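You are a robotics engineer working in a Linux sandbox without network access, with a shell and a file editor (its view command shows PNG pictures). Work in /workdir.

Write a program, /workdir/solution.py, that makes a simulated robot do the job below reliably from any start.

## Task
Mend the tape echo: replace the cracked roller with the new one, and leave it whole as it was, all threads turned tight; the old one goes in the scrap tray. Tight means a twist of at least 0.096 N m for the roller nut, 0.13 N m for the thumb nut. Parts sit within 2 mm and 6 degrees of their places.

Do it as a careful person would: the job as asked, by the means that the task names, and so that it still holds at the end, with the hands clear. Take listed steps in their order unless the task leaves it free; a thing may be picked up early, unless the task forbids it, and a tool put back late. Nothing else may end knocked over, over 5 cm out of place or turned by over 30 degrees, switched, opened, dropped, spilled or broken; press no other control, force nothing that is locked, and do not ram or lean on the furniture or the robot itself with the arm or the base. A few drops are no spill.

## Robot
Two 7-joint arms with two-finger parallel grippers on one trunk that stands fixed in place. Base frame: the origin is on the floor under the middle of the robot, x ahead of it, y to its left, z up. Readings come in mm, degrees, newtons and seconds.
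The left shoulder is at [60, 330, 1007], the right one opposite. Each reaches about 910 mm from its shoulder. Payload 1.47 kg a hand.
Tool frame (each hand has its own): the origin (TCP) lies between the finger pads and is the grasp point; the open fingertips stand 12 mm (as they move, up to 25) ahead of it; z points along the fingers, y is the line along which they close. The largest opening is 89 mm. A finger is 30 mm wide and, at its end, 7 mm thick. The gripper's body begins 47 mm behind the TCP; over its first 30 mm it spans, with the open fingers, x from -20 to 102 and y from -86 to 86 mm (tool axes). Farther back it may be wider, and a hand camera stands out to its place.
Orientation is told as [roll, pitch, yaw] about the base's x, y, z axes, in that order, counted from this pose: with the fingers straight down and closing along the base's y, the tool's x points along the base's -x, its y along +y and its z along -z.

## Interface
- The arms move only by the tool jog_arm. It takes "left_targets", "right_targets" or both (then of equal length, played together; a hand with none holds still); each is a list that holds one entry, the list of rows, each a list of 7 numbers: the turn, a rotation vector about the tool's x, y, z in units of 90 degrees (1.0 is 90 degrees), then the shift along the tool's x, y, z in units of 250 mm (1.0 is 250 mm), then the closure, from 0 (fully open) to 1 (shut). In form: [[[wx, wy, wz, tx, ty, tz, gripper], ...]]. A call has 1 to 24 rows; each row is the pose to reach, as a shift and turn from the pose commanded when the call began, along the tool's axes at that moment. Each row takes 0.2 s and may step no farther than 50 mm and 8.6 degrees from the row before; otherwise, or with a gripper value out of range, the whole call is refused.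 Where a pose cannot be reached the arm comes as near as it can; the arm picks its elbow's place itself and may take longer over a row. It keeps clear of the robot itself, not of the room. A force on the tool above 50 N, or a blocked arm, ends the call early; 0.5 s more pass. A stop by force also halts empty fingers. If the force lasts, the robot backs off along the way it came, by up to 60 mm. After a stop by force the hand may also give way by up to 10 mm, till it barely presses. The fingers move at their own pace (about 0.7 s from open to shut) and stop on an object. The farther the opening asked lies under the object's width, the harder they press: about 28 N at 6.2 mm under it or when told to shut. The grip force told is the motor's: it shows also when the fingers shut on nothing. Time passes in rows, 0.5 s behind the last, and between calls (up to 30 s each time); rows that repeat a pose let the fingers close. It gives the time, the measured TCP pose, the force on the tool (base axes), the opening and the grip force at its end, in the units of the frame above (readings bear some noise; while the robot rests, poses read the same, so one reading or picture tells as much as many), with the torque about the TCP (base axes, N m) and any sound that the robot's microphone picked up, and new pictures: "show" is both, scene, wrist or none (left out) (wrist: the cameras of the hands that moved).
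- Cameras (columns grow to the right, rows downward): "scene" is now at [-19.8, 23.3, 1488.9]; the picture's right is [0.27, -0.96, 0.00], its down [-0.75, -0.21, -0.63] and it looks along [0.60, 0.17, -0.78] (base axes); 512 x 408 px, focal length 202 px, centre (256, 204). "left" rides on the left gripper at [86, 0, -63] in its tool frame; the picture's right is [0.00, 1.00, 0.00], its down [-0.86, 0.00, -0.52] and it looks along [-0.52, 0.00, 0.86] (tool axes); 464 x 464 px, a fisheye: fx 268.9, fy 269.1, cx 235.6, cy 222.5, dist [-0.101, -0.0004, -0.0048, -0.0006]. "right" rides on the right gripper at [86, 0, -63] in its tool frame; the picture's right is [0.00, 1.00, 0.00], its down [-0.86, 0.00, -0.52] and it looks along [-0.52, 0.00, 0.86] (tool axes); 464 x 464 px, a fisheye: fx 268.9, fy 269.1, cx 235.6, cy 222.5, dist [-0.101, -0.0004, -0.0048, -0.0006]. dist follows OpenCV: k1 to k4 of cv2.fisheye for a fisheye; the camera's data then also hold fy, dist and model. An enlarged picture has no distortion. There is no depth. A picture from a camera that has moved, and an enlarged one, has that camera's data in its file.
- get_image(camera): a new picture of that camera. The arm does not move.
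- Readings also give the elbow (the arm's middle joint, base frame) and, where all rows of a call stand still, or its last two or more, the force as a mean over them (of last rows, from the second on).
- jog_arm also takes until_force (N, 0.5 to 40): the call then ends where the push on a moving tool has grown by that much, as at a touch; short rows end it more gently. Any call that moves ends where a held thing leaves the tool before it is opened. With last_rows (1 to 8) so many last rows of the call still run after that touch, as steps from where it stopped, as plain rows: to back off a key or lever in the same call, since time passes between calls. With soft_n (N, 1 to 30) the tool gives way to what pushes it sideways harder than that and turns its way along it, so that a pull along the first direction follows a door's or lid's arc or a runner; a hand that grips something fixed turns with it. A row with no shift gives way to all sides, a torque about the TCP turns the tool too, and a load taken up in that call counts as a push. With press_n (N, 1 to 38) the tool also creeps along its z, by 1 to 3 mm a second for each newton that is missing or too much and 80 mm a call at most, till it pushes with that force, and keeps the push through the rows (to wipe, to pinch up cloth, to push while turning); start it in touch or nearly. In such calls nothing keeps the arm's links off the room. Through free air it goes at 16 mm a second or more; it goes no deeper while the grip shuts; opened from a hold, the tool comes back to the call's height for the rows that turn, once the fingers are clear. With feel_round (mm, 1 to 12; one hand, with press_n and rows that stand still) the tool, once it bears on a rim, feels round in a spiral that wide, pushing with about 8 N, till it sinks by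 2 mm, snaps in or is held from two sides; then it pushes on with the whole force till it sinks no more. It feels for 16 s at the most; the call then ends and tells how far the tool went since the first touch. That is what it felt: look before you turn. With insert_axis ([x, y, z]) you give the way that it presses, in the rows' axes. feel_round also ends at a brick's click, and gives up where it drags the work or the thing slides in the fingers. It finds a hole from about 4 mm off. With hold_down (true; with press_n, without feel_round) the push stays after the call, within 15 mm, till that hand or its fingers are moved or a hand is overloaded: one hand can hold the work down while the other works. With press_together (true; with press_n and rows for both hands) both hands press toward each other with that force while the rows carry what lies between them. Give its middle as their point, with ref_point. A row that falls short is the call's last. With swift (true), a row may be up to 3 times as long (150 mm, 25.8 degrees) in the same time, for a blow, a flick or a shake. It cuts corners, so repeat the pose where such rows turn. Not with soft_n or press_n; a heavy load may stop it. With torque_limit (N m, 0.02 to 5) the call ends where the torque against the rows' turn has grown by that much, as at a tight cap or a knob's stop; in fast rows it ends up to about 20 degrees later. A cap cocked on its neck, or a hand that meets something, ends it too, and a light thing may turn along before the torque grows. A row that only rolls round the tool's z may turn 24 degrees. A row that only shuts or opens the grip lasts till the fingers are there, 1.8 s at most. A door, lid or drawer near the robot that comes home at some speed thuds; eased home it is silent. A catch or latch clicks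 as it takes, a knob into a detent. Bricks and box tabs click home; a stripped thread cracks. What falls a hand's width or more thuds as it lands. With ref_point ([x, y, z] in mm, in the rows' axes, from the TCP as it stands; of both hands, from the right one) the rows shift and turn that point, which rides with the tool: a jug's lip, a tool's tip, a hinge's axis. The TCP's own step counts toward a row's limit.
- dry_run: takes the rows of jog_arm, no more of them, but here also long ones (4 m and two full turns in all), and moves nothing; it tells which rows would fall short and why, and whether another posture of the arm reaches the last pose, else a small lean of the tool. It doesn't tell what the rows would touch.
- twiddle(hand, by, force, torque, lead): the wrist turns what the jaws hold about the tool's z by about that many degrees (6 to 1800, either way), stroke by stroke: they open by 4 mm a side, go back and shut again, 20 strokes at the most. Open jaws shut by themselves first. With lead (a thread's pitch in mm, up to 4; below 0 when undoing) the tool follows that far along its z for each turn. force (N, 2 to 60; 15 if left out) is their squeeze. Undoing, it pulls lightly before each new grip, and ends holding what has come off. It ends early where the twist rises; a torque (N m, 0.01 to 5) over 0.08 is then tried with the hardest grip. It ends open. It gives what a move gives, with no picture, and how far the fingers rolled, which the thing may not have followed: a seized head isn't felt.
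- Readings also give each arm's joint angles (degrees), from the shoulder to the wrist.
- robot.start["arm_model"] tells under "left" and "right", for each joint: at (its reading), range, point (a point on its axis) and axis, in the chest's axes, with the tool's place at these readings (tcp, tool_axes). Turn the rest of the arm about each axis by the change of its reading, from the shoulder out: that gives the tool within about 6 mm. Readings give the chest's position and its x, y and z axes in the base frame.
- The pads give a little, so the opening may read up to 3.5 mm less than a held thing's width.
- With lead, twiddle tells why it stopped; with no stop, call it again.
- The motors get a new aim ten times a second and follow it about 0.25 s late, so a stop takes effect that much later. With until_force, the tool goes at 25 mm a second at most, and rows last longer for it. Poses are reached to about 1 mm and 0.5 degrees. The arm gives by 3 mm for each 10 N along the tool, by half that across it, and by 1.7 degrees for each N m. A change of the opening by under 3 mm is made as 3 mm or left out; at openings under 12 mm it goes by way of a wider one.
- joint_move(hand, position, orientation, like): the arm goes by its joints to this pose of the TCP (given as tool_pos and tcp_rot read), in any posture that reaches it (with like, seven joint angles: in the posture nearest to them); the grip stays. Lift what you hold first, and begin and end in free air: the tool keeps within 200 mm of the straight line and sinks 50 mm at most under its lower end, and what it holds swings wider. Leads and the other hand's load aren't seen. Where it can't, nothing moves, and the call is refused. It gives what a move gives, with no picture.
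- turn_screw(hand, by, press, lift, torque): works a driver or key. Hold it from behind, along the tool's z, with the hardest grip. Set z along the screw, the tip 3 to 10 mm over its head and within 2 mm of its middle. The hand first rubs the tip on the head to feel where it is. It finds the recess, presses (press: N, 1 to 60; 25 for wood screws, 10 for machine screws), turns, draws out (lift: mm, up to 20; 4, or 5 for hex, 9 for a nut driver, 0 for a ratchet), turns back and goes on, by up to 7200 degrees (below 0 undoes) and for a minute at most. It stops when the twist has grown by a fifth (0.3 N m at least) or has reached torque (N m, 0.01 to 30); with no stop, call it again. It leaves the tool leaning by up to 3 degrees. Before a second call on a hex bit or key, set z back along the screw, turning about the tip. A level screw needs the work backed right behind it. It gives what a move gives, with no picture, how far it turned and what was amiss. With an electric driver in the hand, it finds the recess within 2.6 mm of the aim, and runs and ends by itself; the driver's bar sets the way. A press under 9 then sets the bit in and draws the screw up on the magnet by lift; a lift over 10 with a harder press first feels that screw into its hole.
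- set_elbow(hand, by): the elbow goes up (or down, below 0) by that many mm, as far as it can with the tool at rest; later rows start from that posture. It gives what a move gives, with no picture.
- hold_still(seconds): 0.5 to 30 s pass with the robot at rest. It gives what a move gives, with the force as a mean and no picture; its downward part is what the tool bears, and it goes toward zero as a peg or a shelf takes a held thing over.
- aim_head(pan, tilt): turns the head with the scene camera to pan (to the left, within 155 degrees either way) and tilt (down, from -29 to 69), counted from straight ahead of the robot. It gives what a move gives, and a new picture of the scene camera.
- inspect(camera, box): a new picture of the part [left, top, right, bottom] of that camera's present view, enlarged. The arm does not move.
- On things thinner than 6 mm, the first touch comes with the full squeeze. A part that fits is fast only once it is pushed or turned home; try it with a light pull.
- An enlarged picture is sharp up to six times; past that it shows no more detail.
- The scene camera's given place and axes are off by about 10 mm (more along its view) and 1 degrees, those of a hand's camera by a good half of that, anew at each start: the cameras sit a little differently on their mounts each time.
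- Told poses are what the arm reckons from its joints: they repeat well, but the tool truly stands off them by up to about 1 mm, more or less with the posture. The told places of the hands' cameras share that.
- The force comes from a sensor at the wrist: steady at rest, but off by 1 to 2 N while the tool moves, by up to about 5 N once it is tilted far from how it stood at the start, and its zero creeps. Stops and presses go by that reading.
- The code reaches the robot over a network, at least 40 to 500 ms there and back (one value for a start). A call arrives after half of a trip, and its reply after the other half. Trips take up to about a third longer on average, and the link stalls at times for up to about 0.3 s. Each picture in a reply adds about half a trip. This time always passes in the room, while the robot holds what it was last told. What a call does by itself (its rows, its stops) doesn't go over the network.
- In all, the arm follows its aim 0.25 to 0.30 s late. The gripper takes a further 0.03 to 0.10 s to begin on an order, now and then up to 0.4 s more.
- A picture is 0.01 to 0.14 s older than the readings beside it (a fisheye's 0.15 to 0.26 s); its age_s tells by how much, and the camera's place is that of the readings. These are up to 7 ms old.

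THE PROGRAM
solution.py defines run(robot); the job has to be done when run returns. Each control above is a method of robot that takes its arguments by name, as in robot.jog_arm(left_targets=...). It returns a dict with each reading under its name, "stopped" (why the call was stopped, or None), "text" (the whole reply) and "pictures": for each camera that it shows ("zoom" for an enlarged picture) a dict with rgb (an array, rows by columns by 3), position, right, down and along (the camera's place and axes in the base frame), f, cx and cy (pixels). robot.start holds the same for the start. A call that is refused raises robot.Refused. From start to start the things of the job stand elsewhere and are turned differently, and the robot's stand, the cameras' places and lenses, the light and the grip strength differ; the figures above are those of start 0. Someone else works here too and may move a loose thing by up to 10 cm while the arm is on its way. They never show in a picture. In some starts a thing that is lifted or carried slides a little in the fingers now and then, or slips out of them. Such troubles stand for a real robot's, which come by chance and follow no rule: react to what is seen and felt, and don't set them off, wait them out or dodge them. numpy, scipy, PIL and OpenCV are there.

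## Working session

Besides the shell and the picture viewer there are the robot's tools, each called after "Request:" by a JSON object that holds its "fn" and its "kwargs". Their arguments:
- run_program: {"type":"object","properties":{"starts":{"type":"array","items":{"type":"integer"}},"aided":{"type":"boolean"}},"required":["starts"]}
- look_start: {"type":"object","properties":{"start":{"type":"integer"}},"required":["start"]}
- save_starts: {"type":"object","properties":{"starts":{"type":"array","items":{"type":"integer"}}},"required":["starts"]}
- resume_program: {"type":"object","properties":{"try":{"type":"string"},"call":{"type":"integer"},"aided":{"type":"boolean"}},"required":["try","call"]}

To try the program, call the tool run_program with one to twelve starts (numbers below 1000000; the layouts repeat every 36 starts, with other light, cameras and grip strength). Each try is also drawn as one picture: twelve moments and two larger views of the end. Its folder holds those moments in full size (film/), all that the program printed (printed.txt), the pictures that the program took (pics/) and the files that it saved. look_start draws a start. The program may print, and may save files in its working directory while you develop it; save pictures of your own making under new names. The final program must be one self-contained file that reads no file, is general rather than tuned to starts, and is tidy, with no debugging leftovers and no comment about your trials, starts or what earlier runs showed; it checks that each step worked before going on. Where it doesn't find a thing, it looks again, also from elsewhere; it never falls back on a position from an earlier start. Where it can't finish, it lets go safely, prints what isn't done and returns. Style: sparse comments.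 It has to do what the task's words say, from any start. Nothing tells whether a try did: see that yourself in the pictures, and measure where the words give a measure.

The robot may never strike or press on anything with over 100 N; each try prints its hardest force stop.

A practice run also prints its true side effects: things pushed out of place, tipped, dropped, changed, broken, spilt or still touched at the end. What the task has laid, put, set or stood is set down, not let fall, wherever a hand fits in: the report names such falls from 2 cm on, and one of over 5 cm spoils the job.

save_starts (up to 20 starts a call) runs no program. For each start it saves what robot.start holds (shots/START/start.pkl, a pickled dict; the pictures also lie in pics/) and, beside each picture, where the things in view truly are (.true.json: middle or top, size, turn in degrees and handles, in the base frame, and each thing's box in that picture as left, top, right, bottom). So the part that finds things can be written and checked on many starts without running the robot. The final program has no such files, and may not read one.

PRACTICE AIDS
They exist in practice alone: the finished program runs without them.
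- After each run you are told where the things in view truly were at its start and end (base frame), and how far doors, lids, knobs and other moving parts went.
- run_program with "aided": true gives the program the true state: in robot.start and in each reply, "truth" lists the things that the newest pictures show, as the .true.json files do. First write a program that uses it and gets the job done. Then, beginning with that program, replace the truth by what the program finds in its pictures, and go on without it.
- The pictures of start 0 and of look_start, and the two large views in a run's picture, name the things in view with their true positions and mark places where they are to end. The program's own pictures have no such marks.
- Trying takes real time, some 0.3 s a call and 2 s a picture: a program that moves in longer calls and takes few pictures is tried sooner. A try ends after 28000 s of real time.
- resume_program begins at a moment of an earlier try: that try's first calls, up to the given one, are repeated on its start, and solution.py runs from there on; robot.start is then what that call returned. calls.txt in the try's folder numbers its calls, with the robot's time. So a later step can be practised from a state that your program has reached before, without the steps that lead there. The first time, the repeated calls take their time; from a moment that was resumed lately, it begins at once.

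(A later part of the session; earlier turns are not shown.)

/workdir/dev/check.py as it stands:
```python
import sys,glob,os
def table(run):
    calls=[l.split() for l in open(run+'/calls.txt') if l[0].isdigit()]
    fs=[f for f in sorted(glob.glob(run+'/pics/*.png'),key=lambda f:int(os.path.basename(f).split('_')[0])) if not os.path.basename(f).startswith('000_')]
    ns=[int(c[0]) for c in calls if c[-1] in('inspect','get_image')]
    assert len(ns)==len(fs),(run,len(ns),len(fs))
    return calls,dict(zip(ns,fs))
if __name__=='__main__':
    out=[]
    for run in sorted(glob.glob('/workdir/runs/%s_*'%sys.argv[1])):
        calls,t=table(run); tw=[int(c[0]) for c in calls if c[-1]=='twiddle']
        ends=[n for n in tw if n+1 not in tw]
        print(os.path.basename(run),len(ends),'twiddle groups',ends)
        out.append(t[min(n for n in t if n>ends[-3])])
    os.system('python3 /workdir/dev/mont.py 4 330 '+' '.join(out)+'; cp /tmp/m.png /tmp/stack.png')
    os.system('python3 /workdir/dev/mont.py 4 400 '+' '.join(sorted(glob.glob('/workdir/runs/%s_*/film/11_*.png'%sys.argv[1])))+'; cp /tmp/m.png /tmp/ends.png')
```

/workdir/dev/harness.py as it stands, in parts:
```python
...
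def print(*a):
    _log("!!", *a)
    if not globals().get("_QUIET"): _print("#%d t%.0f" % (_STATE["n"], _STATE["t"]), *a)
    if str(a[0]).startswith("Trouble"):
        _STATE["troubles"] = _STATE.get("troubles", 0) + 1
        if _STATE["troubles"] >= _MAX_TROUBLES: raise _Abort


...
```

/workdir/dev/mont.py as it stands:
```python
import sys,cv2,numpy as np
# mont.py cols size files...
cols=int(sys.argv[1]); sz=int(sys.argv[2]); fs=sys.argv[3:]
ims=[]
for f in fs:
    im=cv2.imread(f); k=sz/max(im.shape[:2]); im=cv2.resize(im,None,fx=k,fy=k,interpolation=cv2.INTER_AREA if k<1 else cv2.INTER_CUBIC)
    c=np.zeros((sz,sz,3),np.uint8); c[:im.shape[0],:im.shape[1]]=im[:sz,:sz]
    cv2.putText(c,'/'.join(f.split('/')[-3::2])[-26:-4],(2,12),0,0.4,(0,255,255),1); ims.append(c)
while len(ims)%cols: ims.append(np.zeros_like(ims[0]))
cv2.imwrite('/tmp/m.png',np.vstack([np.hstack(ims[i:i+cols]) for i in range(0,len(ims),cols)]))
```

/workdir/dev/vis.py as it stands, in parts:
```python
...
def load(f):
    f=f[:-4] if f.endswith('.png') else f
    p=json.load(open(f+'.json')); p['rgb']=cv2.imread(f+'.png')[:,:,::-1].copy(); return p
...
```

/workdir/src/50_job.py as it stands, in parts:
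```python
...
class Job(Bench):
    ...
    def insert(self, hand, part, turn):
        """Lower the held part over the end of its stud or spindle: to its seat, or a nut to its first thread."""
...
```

View /tmp/stack.png

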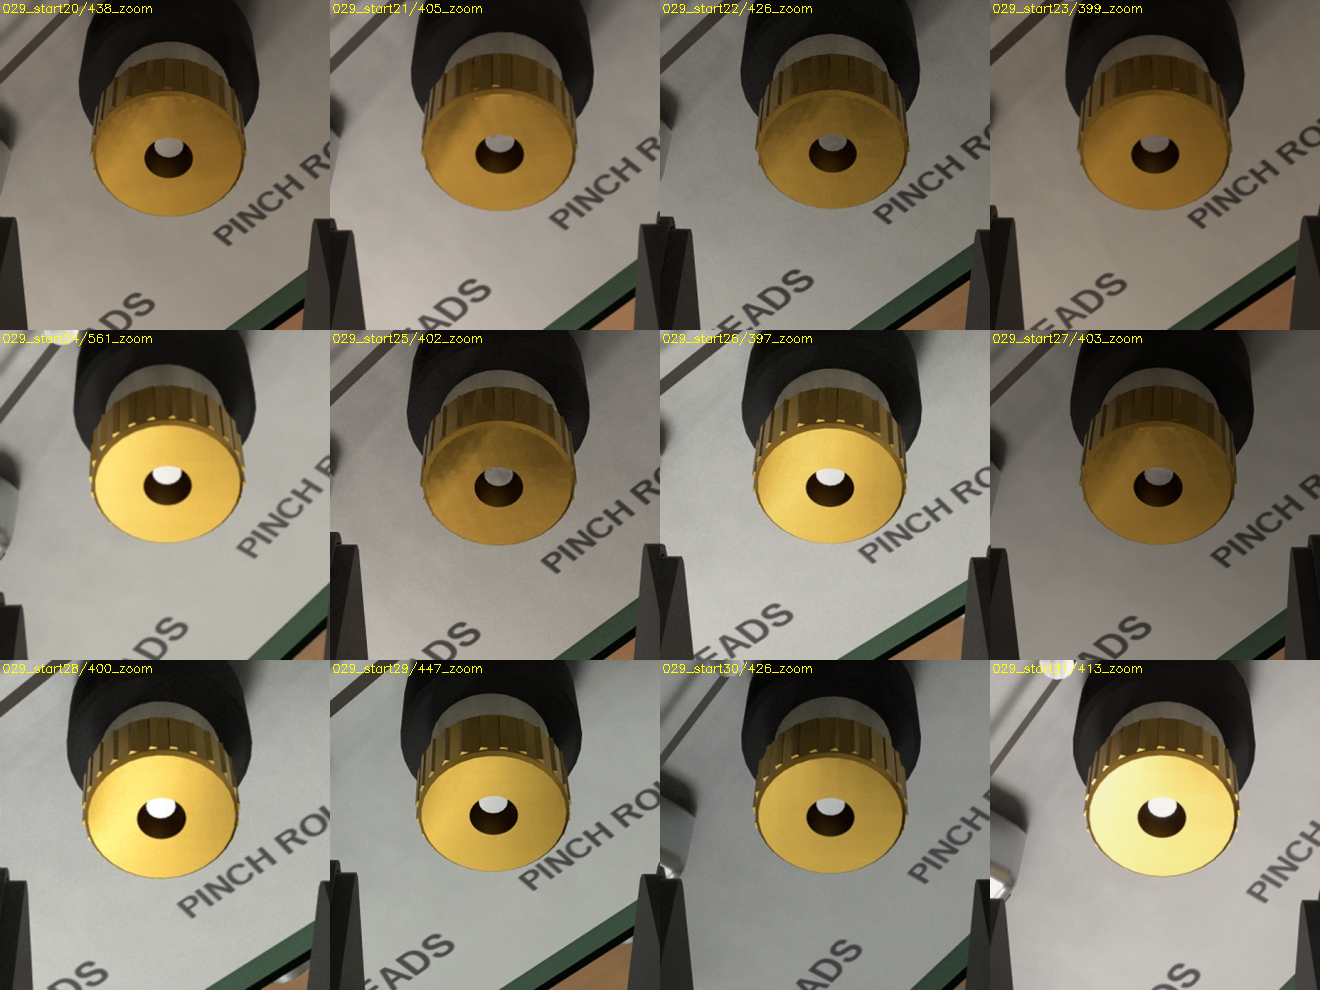

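View /tmp/ends.png

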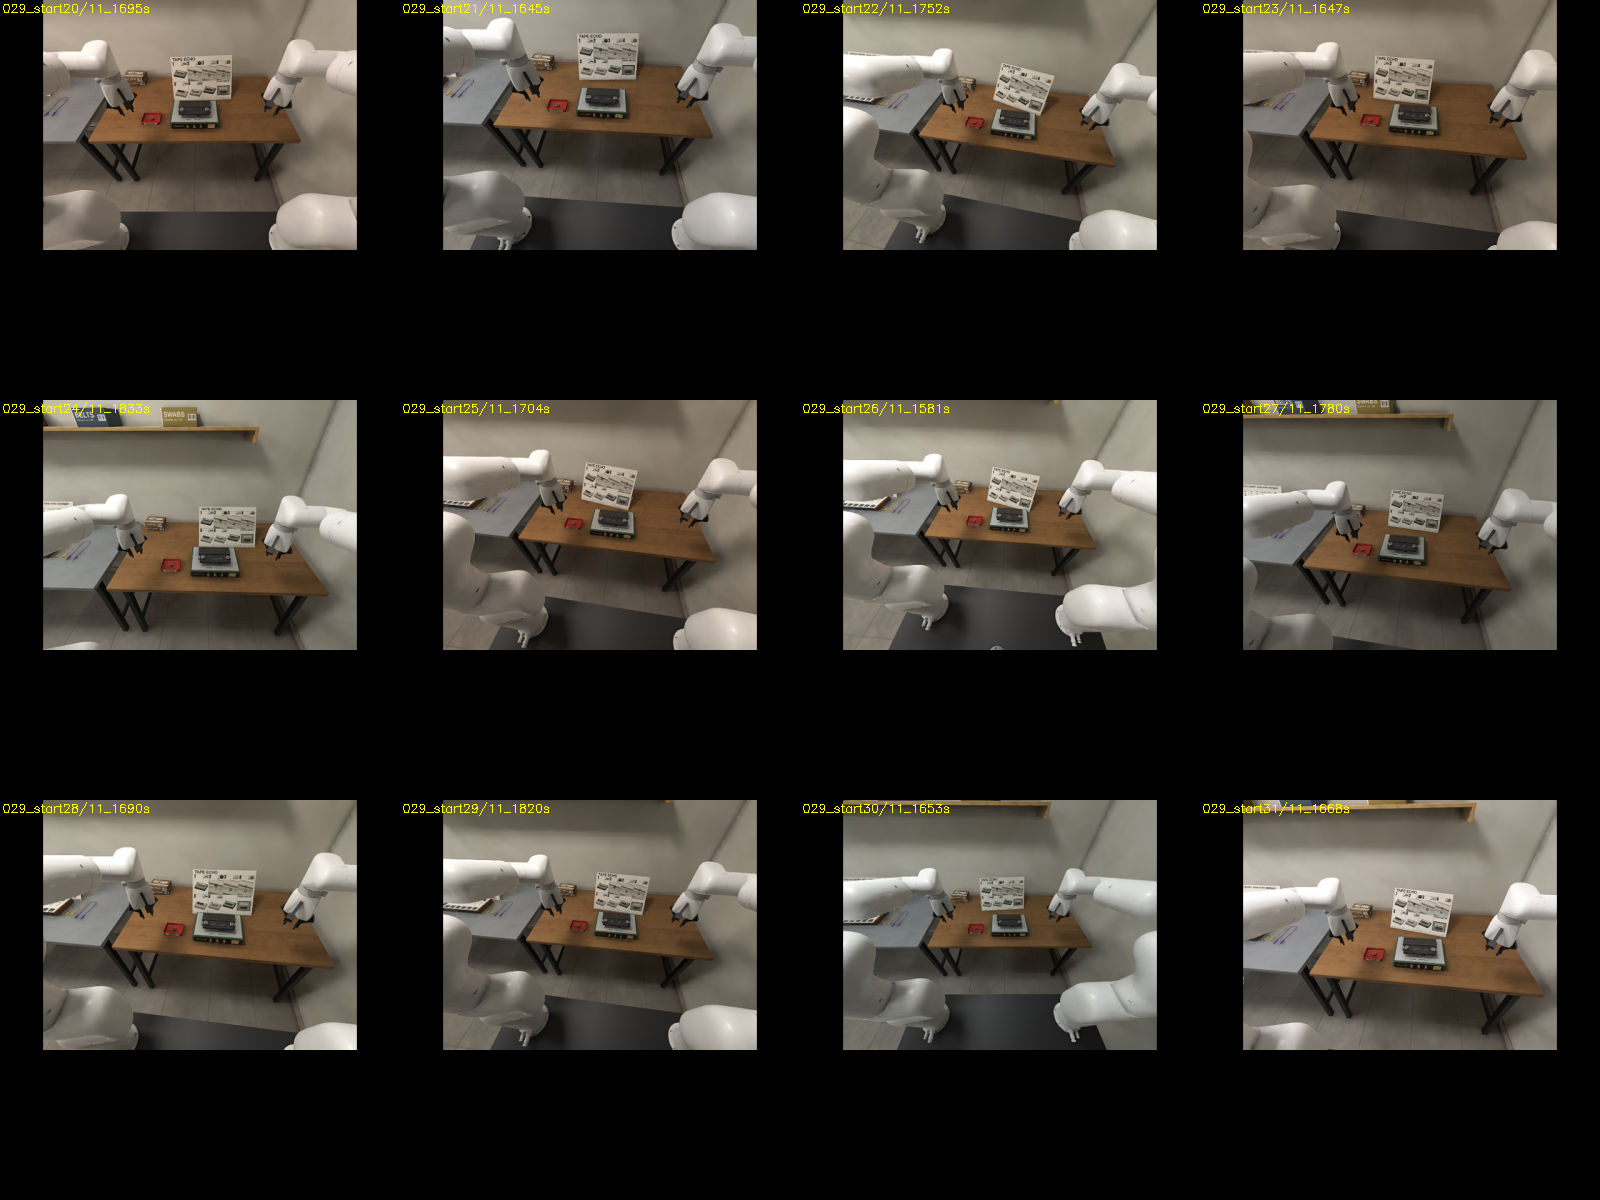

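```bash
cd /workdir; grep -h -A3 "tighten/twiddle" runs/02[78]_*/log.txt | grep "^ *>" | sed 's/[0-9]\+ degrees/N degrees/; s/[0-9]\+ strokes/N strokes/' | cut -c1-200 | sort | uniq -c | sort -rn | head -20; grep -h "twist=\|force=20" old/src_015/*.py src/*.py | cut -c1-130; python3 - <<'EOF'
import sys,os; sys.path.insert(0,'/workdir/dev')
from check import table
calls,t=table('/workdir/runs/029_start31')
ns=[n for n in t if 310<n<352]; print(ns)
os.system('python3 /workdir/dev/mont.py 4 330 '+' '.join(t[n] for n in ns))
import json
for n in ns: print(n,os.path.basename(t[n]),json.load(open(t[n][:-4]+'.json'))['position'])
EOF
```

```text
    138       > strokes: 7
     71       > stopped: the twist at the wrist rose to the torque asked for
     24       > fingers rolled: 1100.0
     24       > fingers rolled: 1050.0
     11       > fingers rolled: 1090.0
      7       > fingers rolled: 798.0
      5       > fingers rolled: 848.0
      5       > fingers rolled: 838.0
      5       > fingers rolled: 824.0
      5       > fingers rolled: 799.0
      5       > fingers rolled: 1060.0
      3       > fingers rolled: 839.0
      3       > fingers rolled: 800.0
      3       > fingers rolled: 1040.0
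      2       > strokes: 8
      2       > strokes: 2
      2       > fingers rolled: 868.0
      2       > fingers rolled: 851.0
      2       > fingers rolled: 850.0
      2       > fingers rolled: 844.0
THUMB_NUT = Kind(24, 12, (circle(3.3), circle(11.1)), 7, twist=0.2)
ROLLER_NUT = Kind(21, 10, (circle(3.3), circle(9.9)), 6.5, warm=True, twist=0.15)
        self.take(self.robot.twiddle(hand=self.side, by=by, force=20, lead=float(np.sign(by)), **options))
THUMB_NUT = Kind(24, 12, (circle(3.3), circle(11.4)), twist=0.2)
ROLLER_NUT = Kind(21, 10, (circle(3.3), circle(10.0)), twist=0.15)
        self.call(self.robot.twiddle, hand=self.side, by=by, force=20, lead=float(np.sign(by)), **options)
[312, 315, 325, 326, 330, 334, 338, 343, 346]
312 349_zoom.png [709.2, -316.4, 956.2]
315 352_zoom.png [708.8, -315.6, 865.5]
325 362_zoom.png [631.8, -206.2, 1030.9]
326 363_zoom.png [631.8, -206.2, 1030.9]
330 368_zoom.png [654.3, -242.2, 956.6]
334 372_zoom.png [654.3, -242.2, 956.6]
338 376_zoom.png [627.6, -270.7, 871.5]
343 381_zoom.png [628.8, -269.5, 831.5]
346 384_zoom.png [565.7, -2.7, 954.0]
```

View /tmp/m.png

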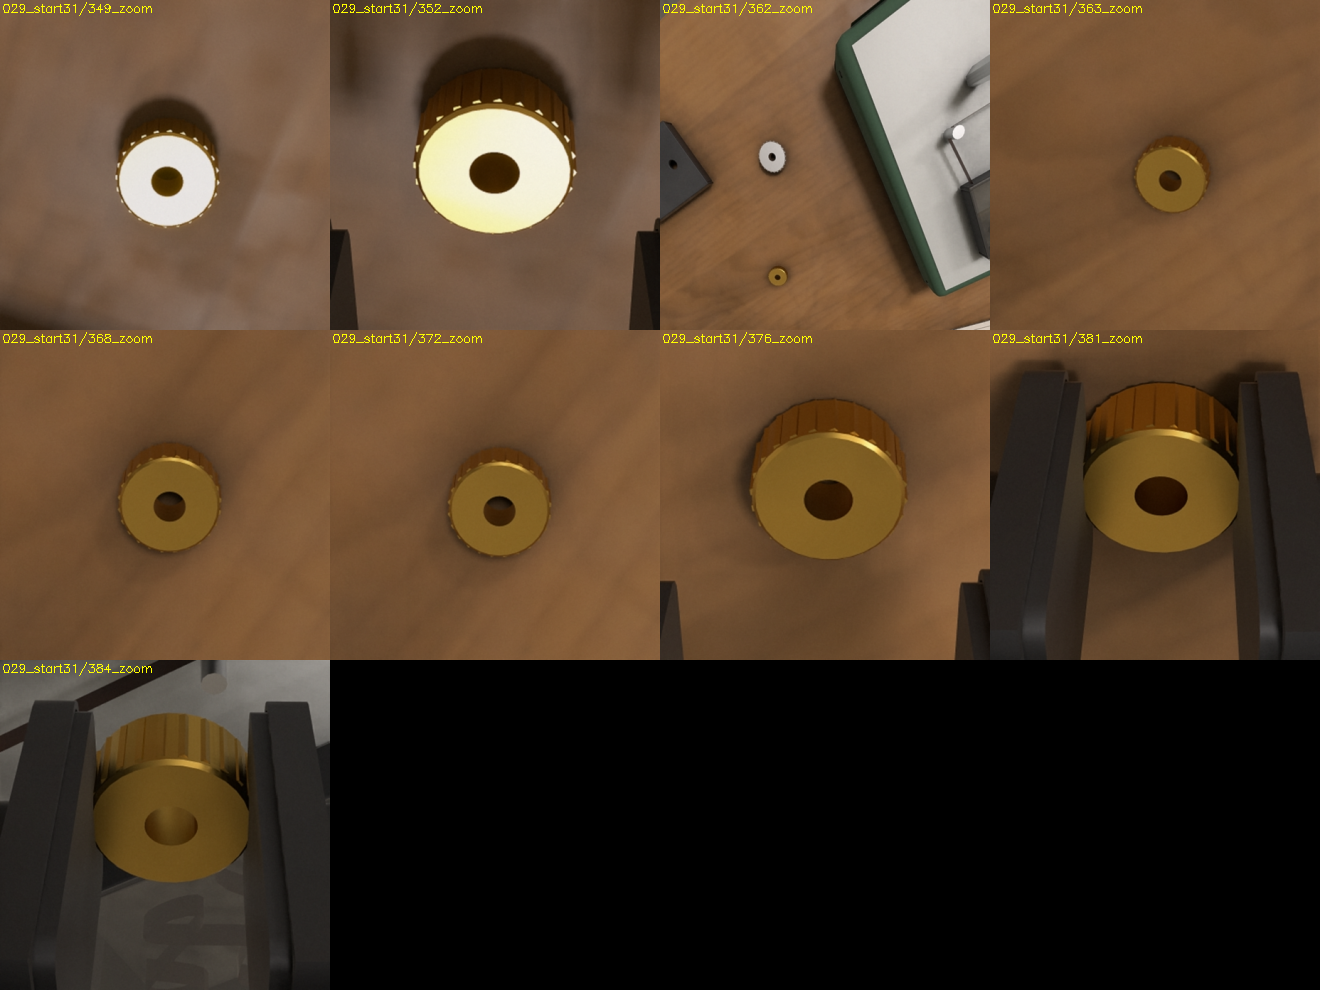

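Request:
{"fn": "run_program", "kwargs": {"starts": [32,33,34,35], "aided": false}}

```text
start 32: the program ran to its end; ended at 1639 s after 460 calls; force stops 0; side effects: none; picture: runs/030_start32/film.png
truly, at the start (base frame, mm): new roller middle [571.0, -406.0, 747.0], turned 85.0 degrees; head cover middle [640.0, -120.0, 831.0], turned -90.0 degrees; thumb nut middle [640.0, -45.0, 845.0], turned -90.0 degrees; thumb nut middle [640.0, -195.0, 845.0], turned -90.0 degrees; echo scrap top [655.0, 160.0, 744.0], turned -90.0 degrees; tape echo middle [679.0, -120.0, 793.0], turned -90.0 degrees
truly, at the end (base frame, mm): head cover middle [641.0, -120.0, 831.0], turned -90.0 degrees; thumb nut middle [640.0, -45.0, 845.0], turned -135.0 degrees; thumb nut middle [640.0, -195.0, 845.0], turned -135.0 degrees; cracked roller middle [658.0, 162.0, 751.0], turned 120.0 degrees; echo scrap top [655.0, 160.0, 744.0], turned -90.0 degrees; scrap tray middle [655.0, 160.0, 752.0], turned -90.0 degrees; tape echo middle [680.0, -120.0, 793.0], turned -90.0 degrees
The roller is replaced and the echo is closed.

start 33: the program ran to its end; ended at 1670 s after 480 calls; force stops 0; side effects: none; picture: runs/030_start33/film.png
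truly, at the start (base frame, mm): new roller middle [598.0, -162.0, 747.0], turned 83.0 degrees; head cover middle [690.0, 30.0, 831.0], turned -90.0 degrees; thumb nut middle [690.0, 105.0, 845.0], turned -90.0 degrees; thumb nut middle [690.0, -45.0, 845.0], turned -90.0 degrees; echo scrap top [705.0, 310.0, 744.0], turned -90.0 degrees
truly, at the end (base frame, mm): new roller middle [690.0, 5.0, 807.0], turned -27.0 degrees; head cover middle [690.0, 29.0, 831.0], turned -89.0 degrees; thumb nut middle [690.0, 105.0, 845.0], turned -166.0 degrees; thumb nut middle [690.0, -45.0, 845.0], turned -133.0 degrees; cracked roller middle [709.0, 313.0, 751.0], turned 120.0 degrees; echo scrap top [705.0, 310.0, 744.0], turned -90.0 degrees; scrap tray middle [705.0, 310.0, 752.0], turned -90.0 degrees; tape echo middle [730.0, 30.0, 793.0], turned -90.0 degrees
The roller is replaced and the echo is closed.

start 34: the program ran to its end; ended at 1594 s after 464 calls; force stops 0; side effects: none; picture: runs/030_start34/film.png
truly, at the start (base frame, mm): new roller middle [646.0, -355.0, 747.0], turned 156.0 degrees; head cover middle [640.0, -20.0, 831.0], turned -90.0 degrees; thumb nut middle [640.0, 55.0, 845.0], turned -90.0 degrees; thumb nut middle [640.0, -95.0, 845.0], turned -90.0 degrees; echo scrap top [655.0, 260.0, 744.0], turned -90.0 degrees
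truly, at the end (base frame, mm): spacer collar middle [640.0, -45.0, 818.0], turned -90.0 degrees; head cover middle [641.0, -19.0, 831.0], turned -90.0 degrees; thumb nut middle [640.0, 55.0, 845.0], turned -101.0 degrees; thumb nut middle [640.0, -95.0, 845.0], turned -138.0 degrees; cracked roller middle [655.0, 262.0, 751.0], turned 120.0 degrees; echo scrap top [655.0, 260.0, 744.0], turned -90.0 degrees; scrap tray middle [655.0, 260.0, 752.0], turned -90.0 degrees; tape echo middle [680.0, -20.0, 793.0], turned -90.0 degrees
The roller is replaced and the echo is closed.

start 35: the program ran to its end; ended at 1826 s after 511 calls; force stops 0; side effects: none; picture: runs/030_start35/film.png
truly, at the start (base frame, mm): new roller middle [642.0, -339.0, 747.0], turned -45.0 degrees; head cover middle [640.0, -70.0, 831.0], turned -90.0 degrees; thumb nut middle [640.0, 5.0, 845.0], turned -90.0 degrees; thumb nut middle [640.0, -145.0, 845.0], turned -90.0 degrees; cracked roller middle [640.0, -95.0, 807.0], turned -90.0 degrees; echo scrap top [655.0, 210.0, 744.0], turned -90.0 degrees; tape echo middle [679.0, -70.0, 793.0], turned -90.0 degrees
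truly, at the end (base frame, mm): head cover middle [640.0, -70.0, 831.0], turned -90.0 degrees; thumb nut middle [640.0, 5.0, 845.0], turned 14.0 degrees; thumb nut middle [640.0, -145.0, 845.0], turned -141.0 degrees; cracked roller middle [658.0, 211.0, 751.0], turned 98.0 degrees; echo scrap top [655.0, 210.0, 744.0], turned -90.0 degrees; scrap tray middle [655.0, 210.0, 752.0], turned -90.0 degrees; tape echo middle [679.0, -70.0, 793.0], turned -90.0 degrees
Trouble: the cracked roller is no longer where it was.
Trouble: the head cover has slipped out of the fingers.
The roller is replaced and the echo is closed.
```

```bash
cd /workdir; md5sum solution.py runs/029_start20/solution.py runs/030_start35/solution.py; python3 dev/check.py 030; python3 - <<'EOF'
import cv2,numpy as np
a,b=cv2.imread('/tmp/stack.png'),cv2.imread('/tmp/ends.png')
b=cv2.resize(b,(a.shape[1],b.shape[0]*a.shape[1]//b.shape[1]))
cv2.imwrite('/tmp/last4.png',np.vstack([a,b]))
EOF
grep -H Trouble runs/029_*/printed.txt runs/030_*/printed.txt | sed 's/runs\///; s/\/printed.txt//'
```

```text
7938dbe0b1870283497a4f1de754a0a2  solution.py
7938dbe0b1870283497a4f1de754a0a2  runs/029_start20/solution.py
7938dbe0b1870283497a4f1de754a0a2  runs/030_start35/solution.py
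030_start32 6 twiddle groups [100, 123, 171, 347, 413, 455]
030_start33 6 twiddle groups [104, 129, 179, 360, 430, 476]
030_start34 6 twiddle groups [101, 126, 173, 350, 415, 460]
030_start35 6 twiddle groups [101, 129, 176, 372, 462, 507]
029_start20:Trouble: the fingers may have touched down beside a thumb nut.
029_start22:Trouble: the new roller is no longer where it was.
029_start24:Trouble: the roller nut has slipped out of the fingers.
029_start24:Trouble: the roller nut has not caught its thread.
029_start24:Trouble: the roller nut has not caught its thread.
029_start29:Trouble: the cracked roller has slipped out of the fingers.
029_start29:Trouble: the cracked roller is no longer where it was.
029_start29:Trouble: the right thumb nut has slipped out of the fingers.
029_start30:Trouble: the cracked roller has slipped out of the fingers.
029_start31:Trouble: the fingers have missed the roller nut.
030_start35:Trouble: the cracked roller is no longer where it was.
030_start35:Trouble: the head cover has slipped out of the fingers.
```

View /tmp/last4.png

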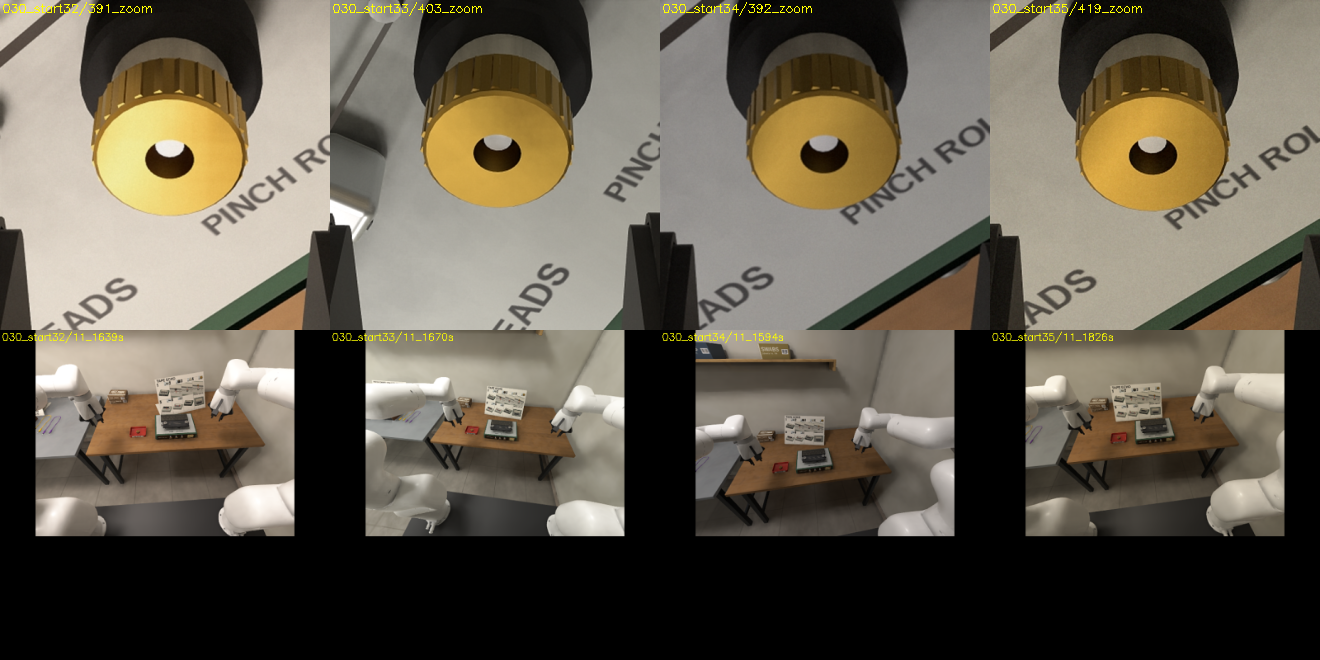

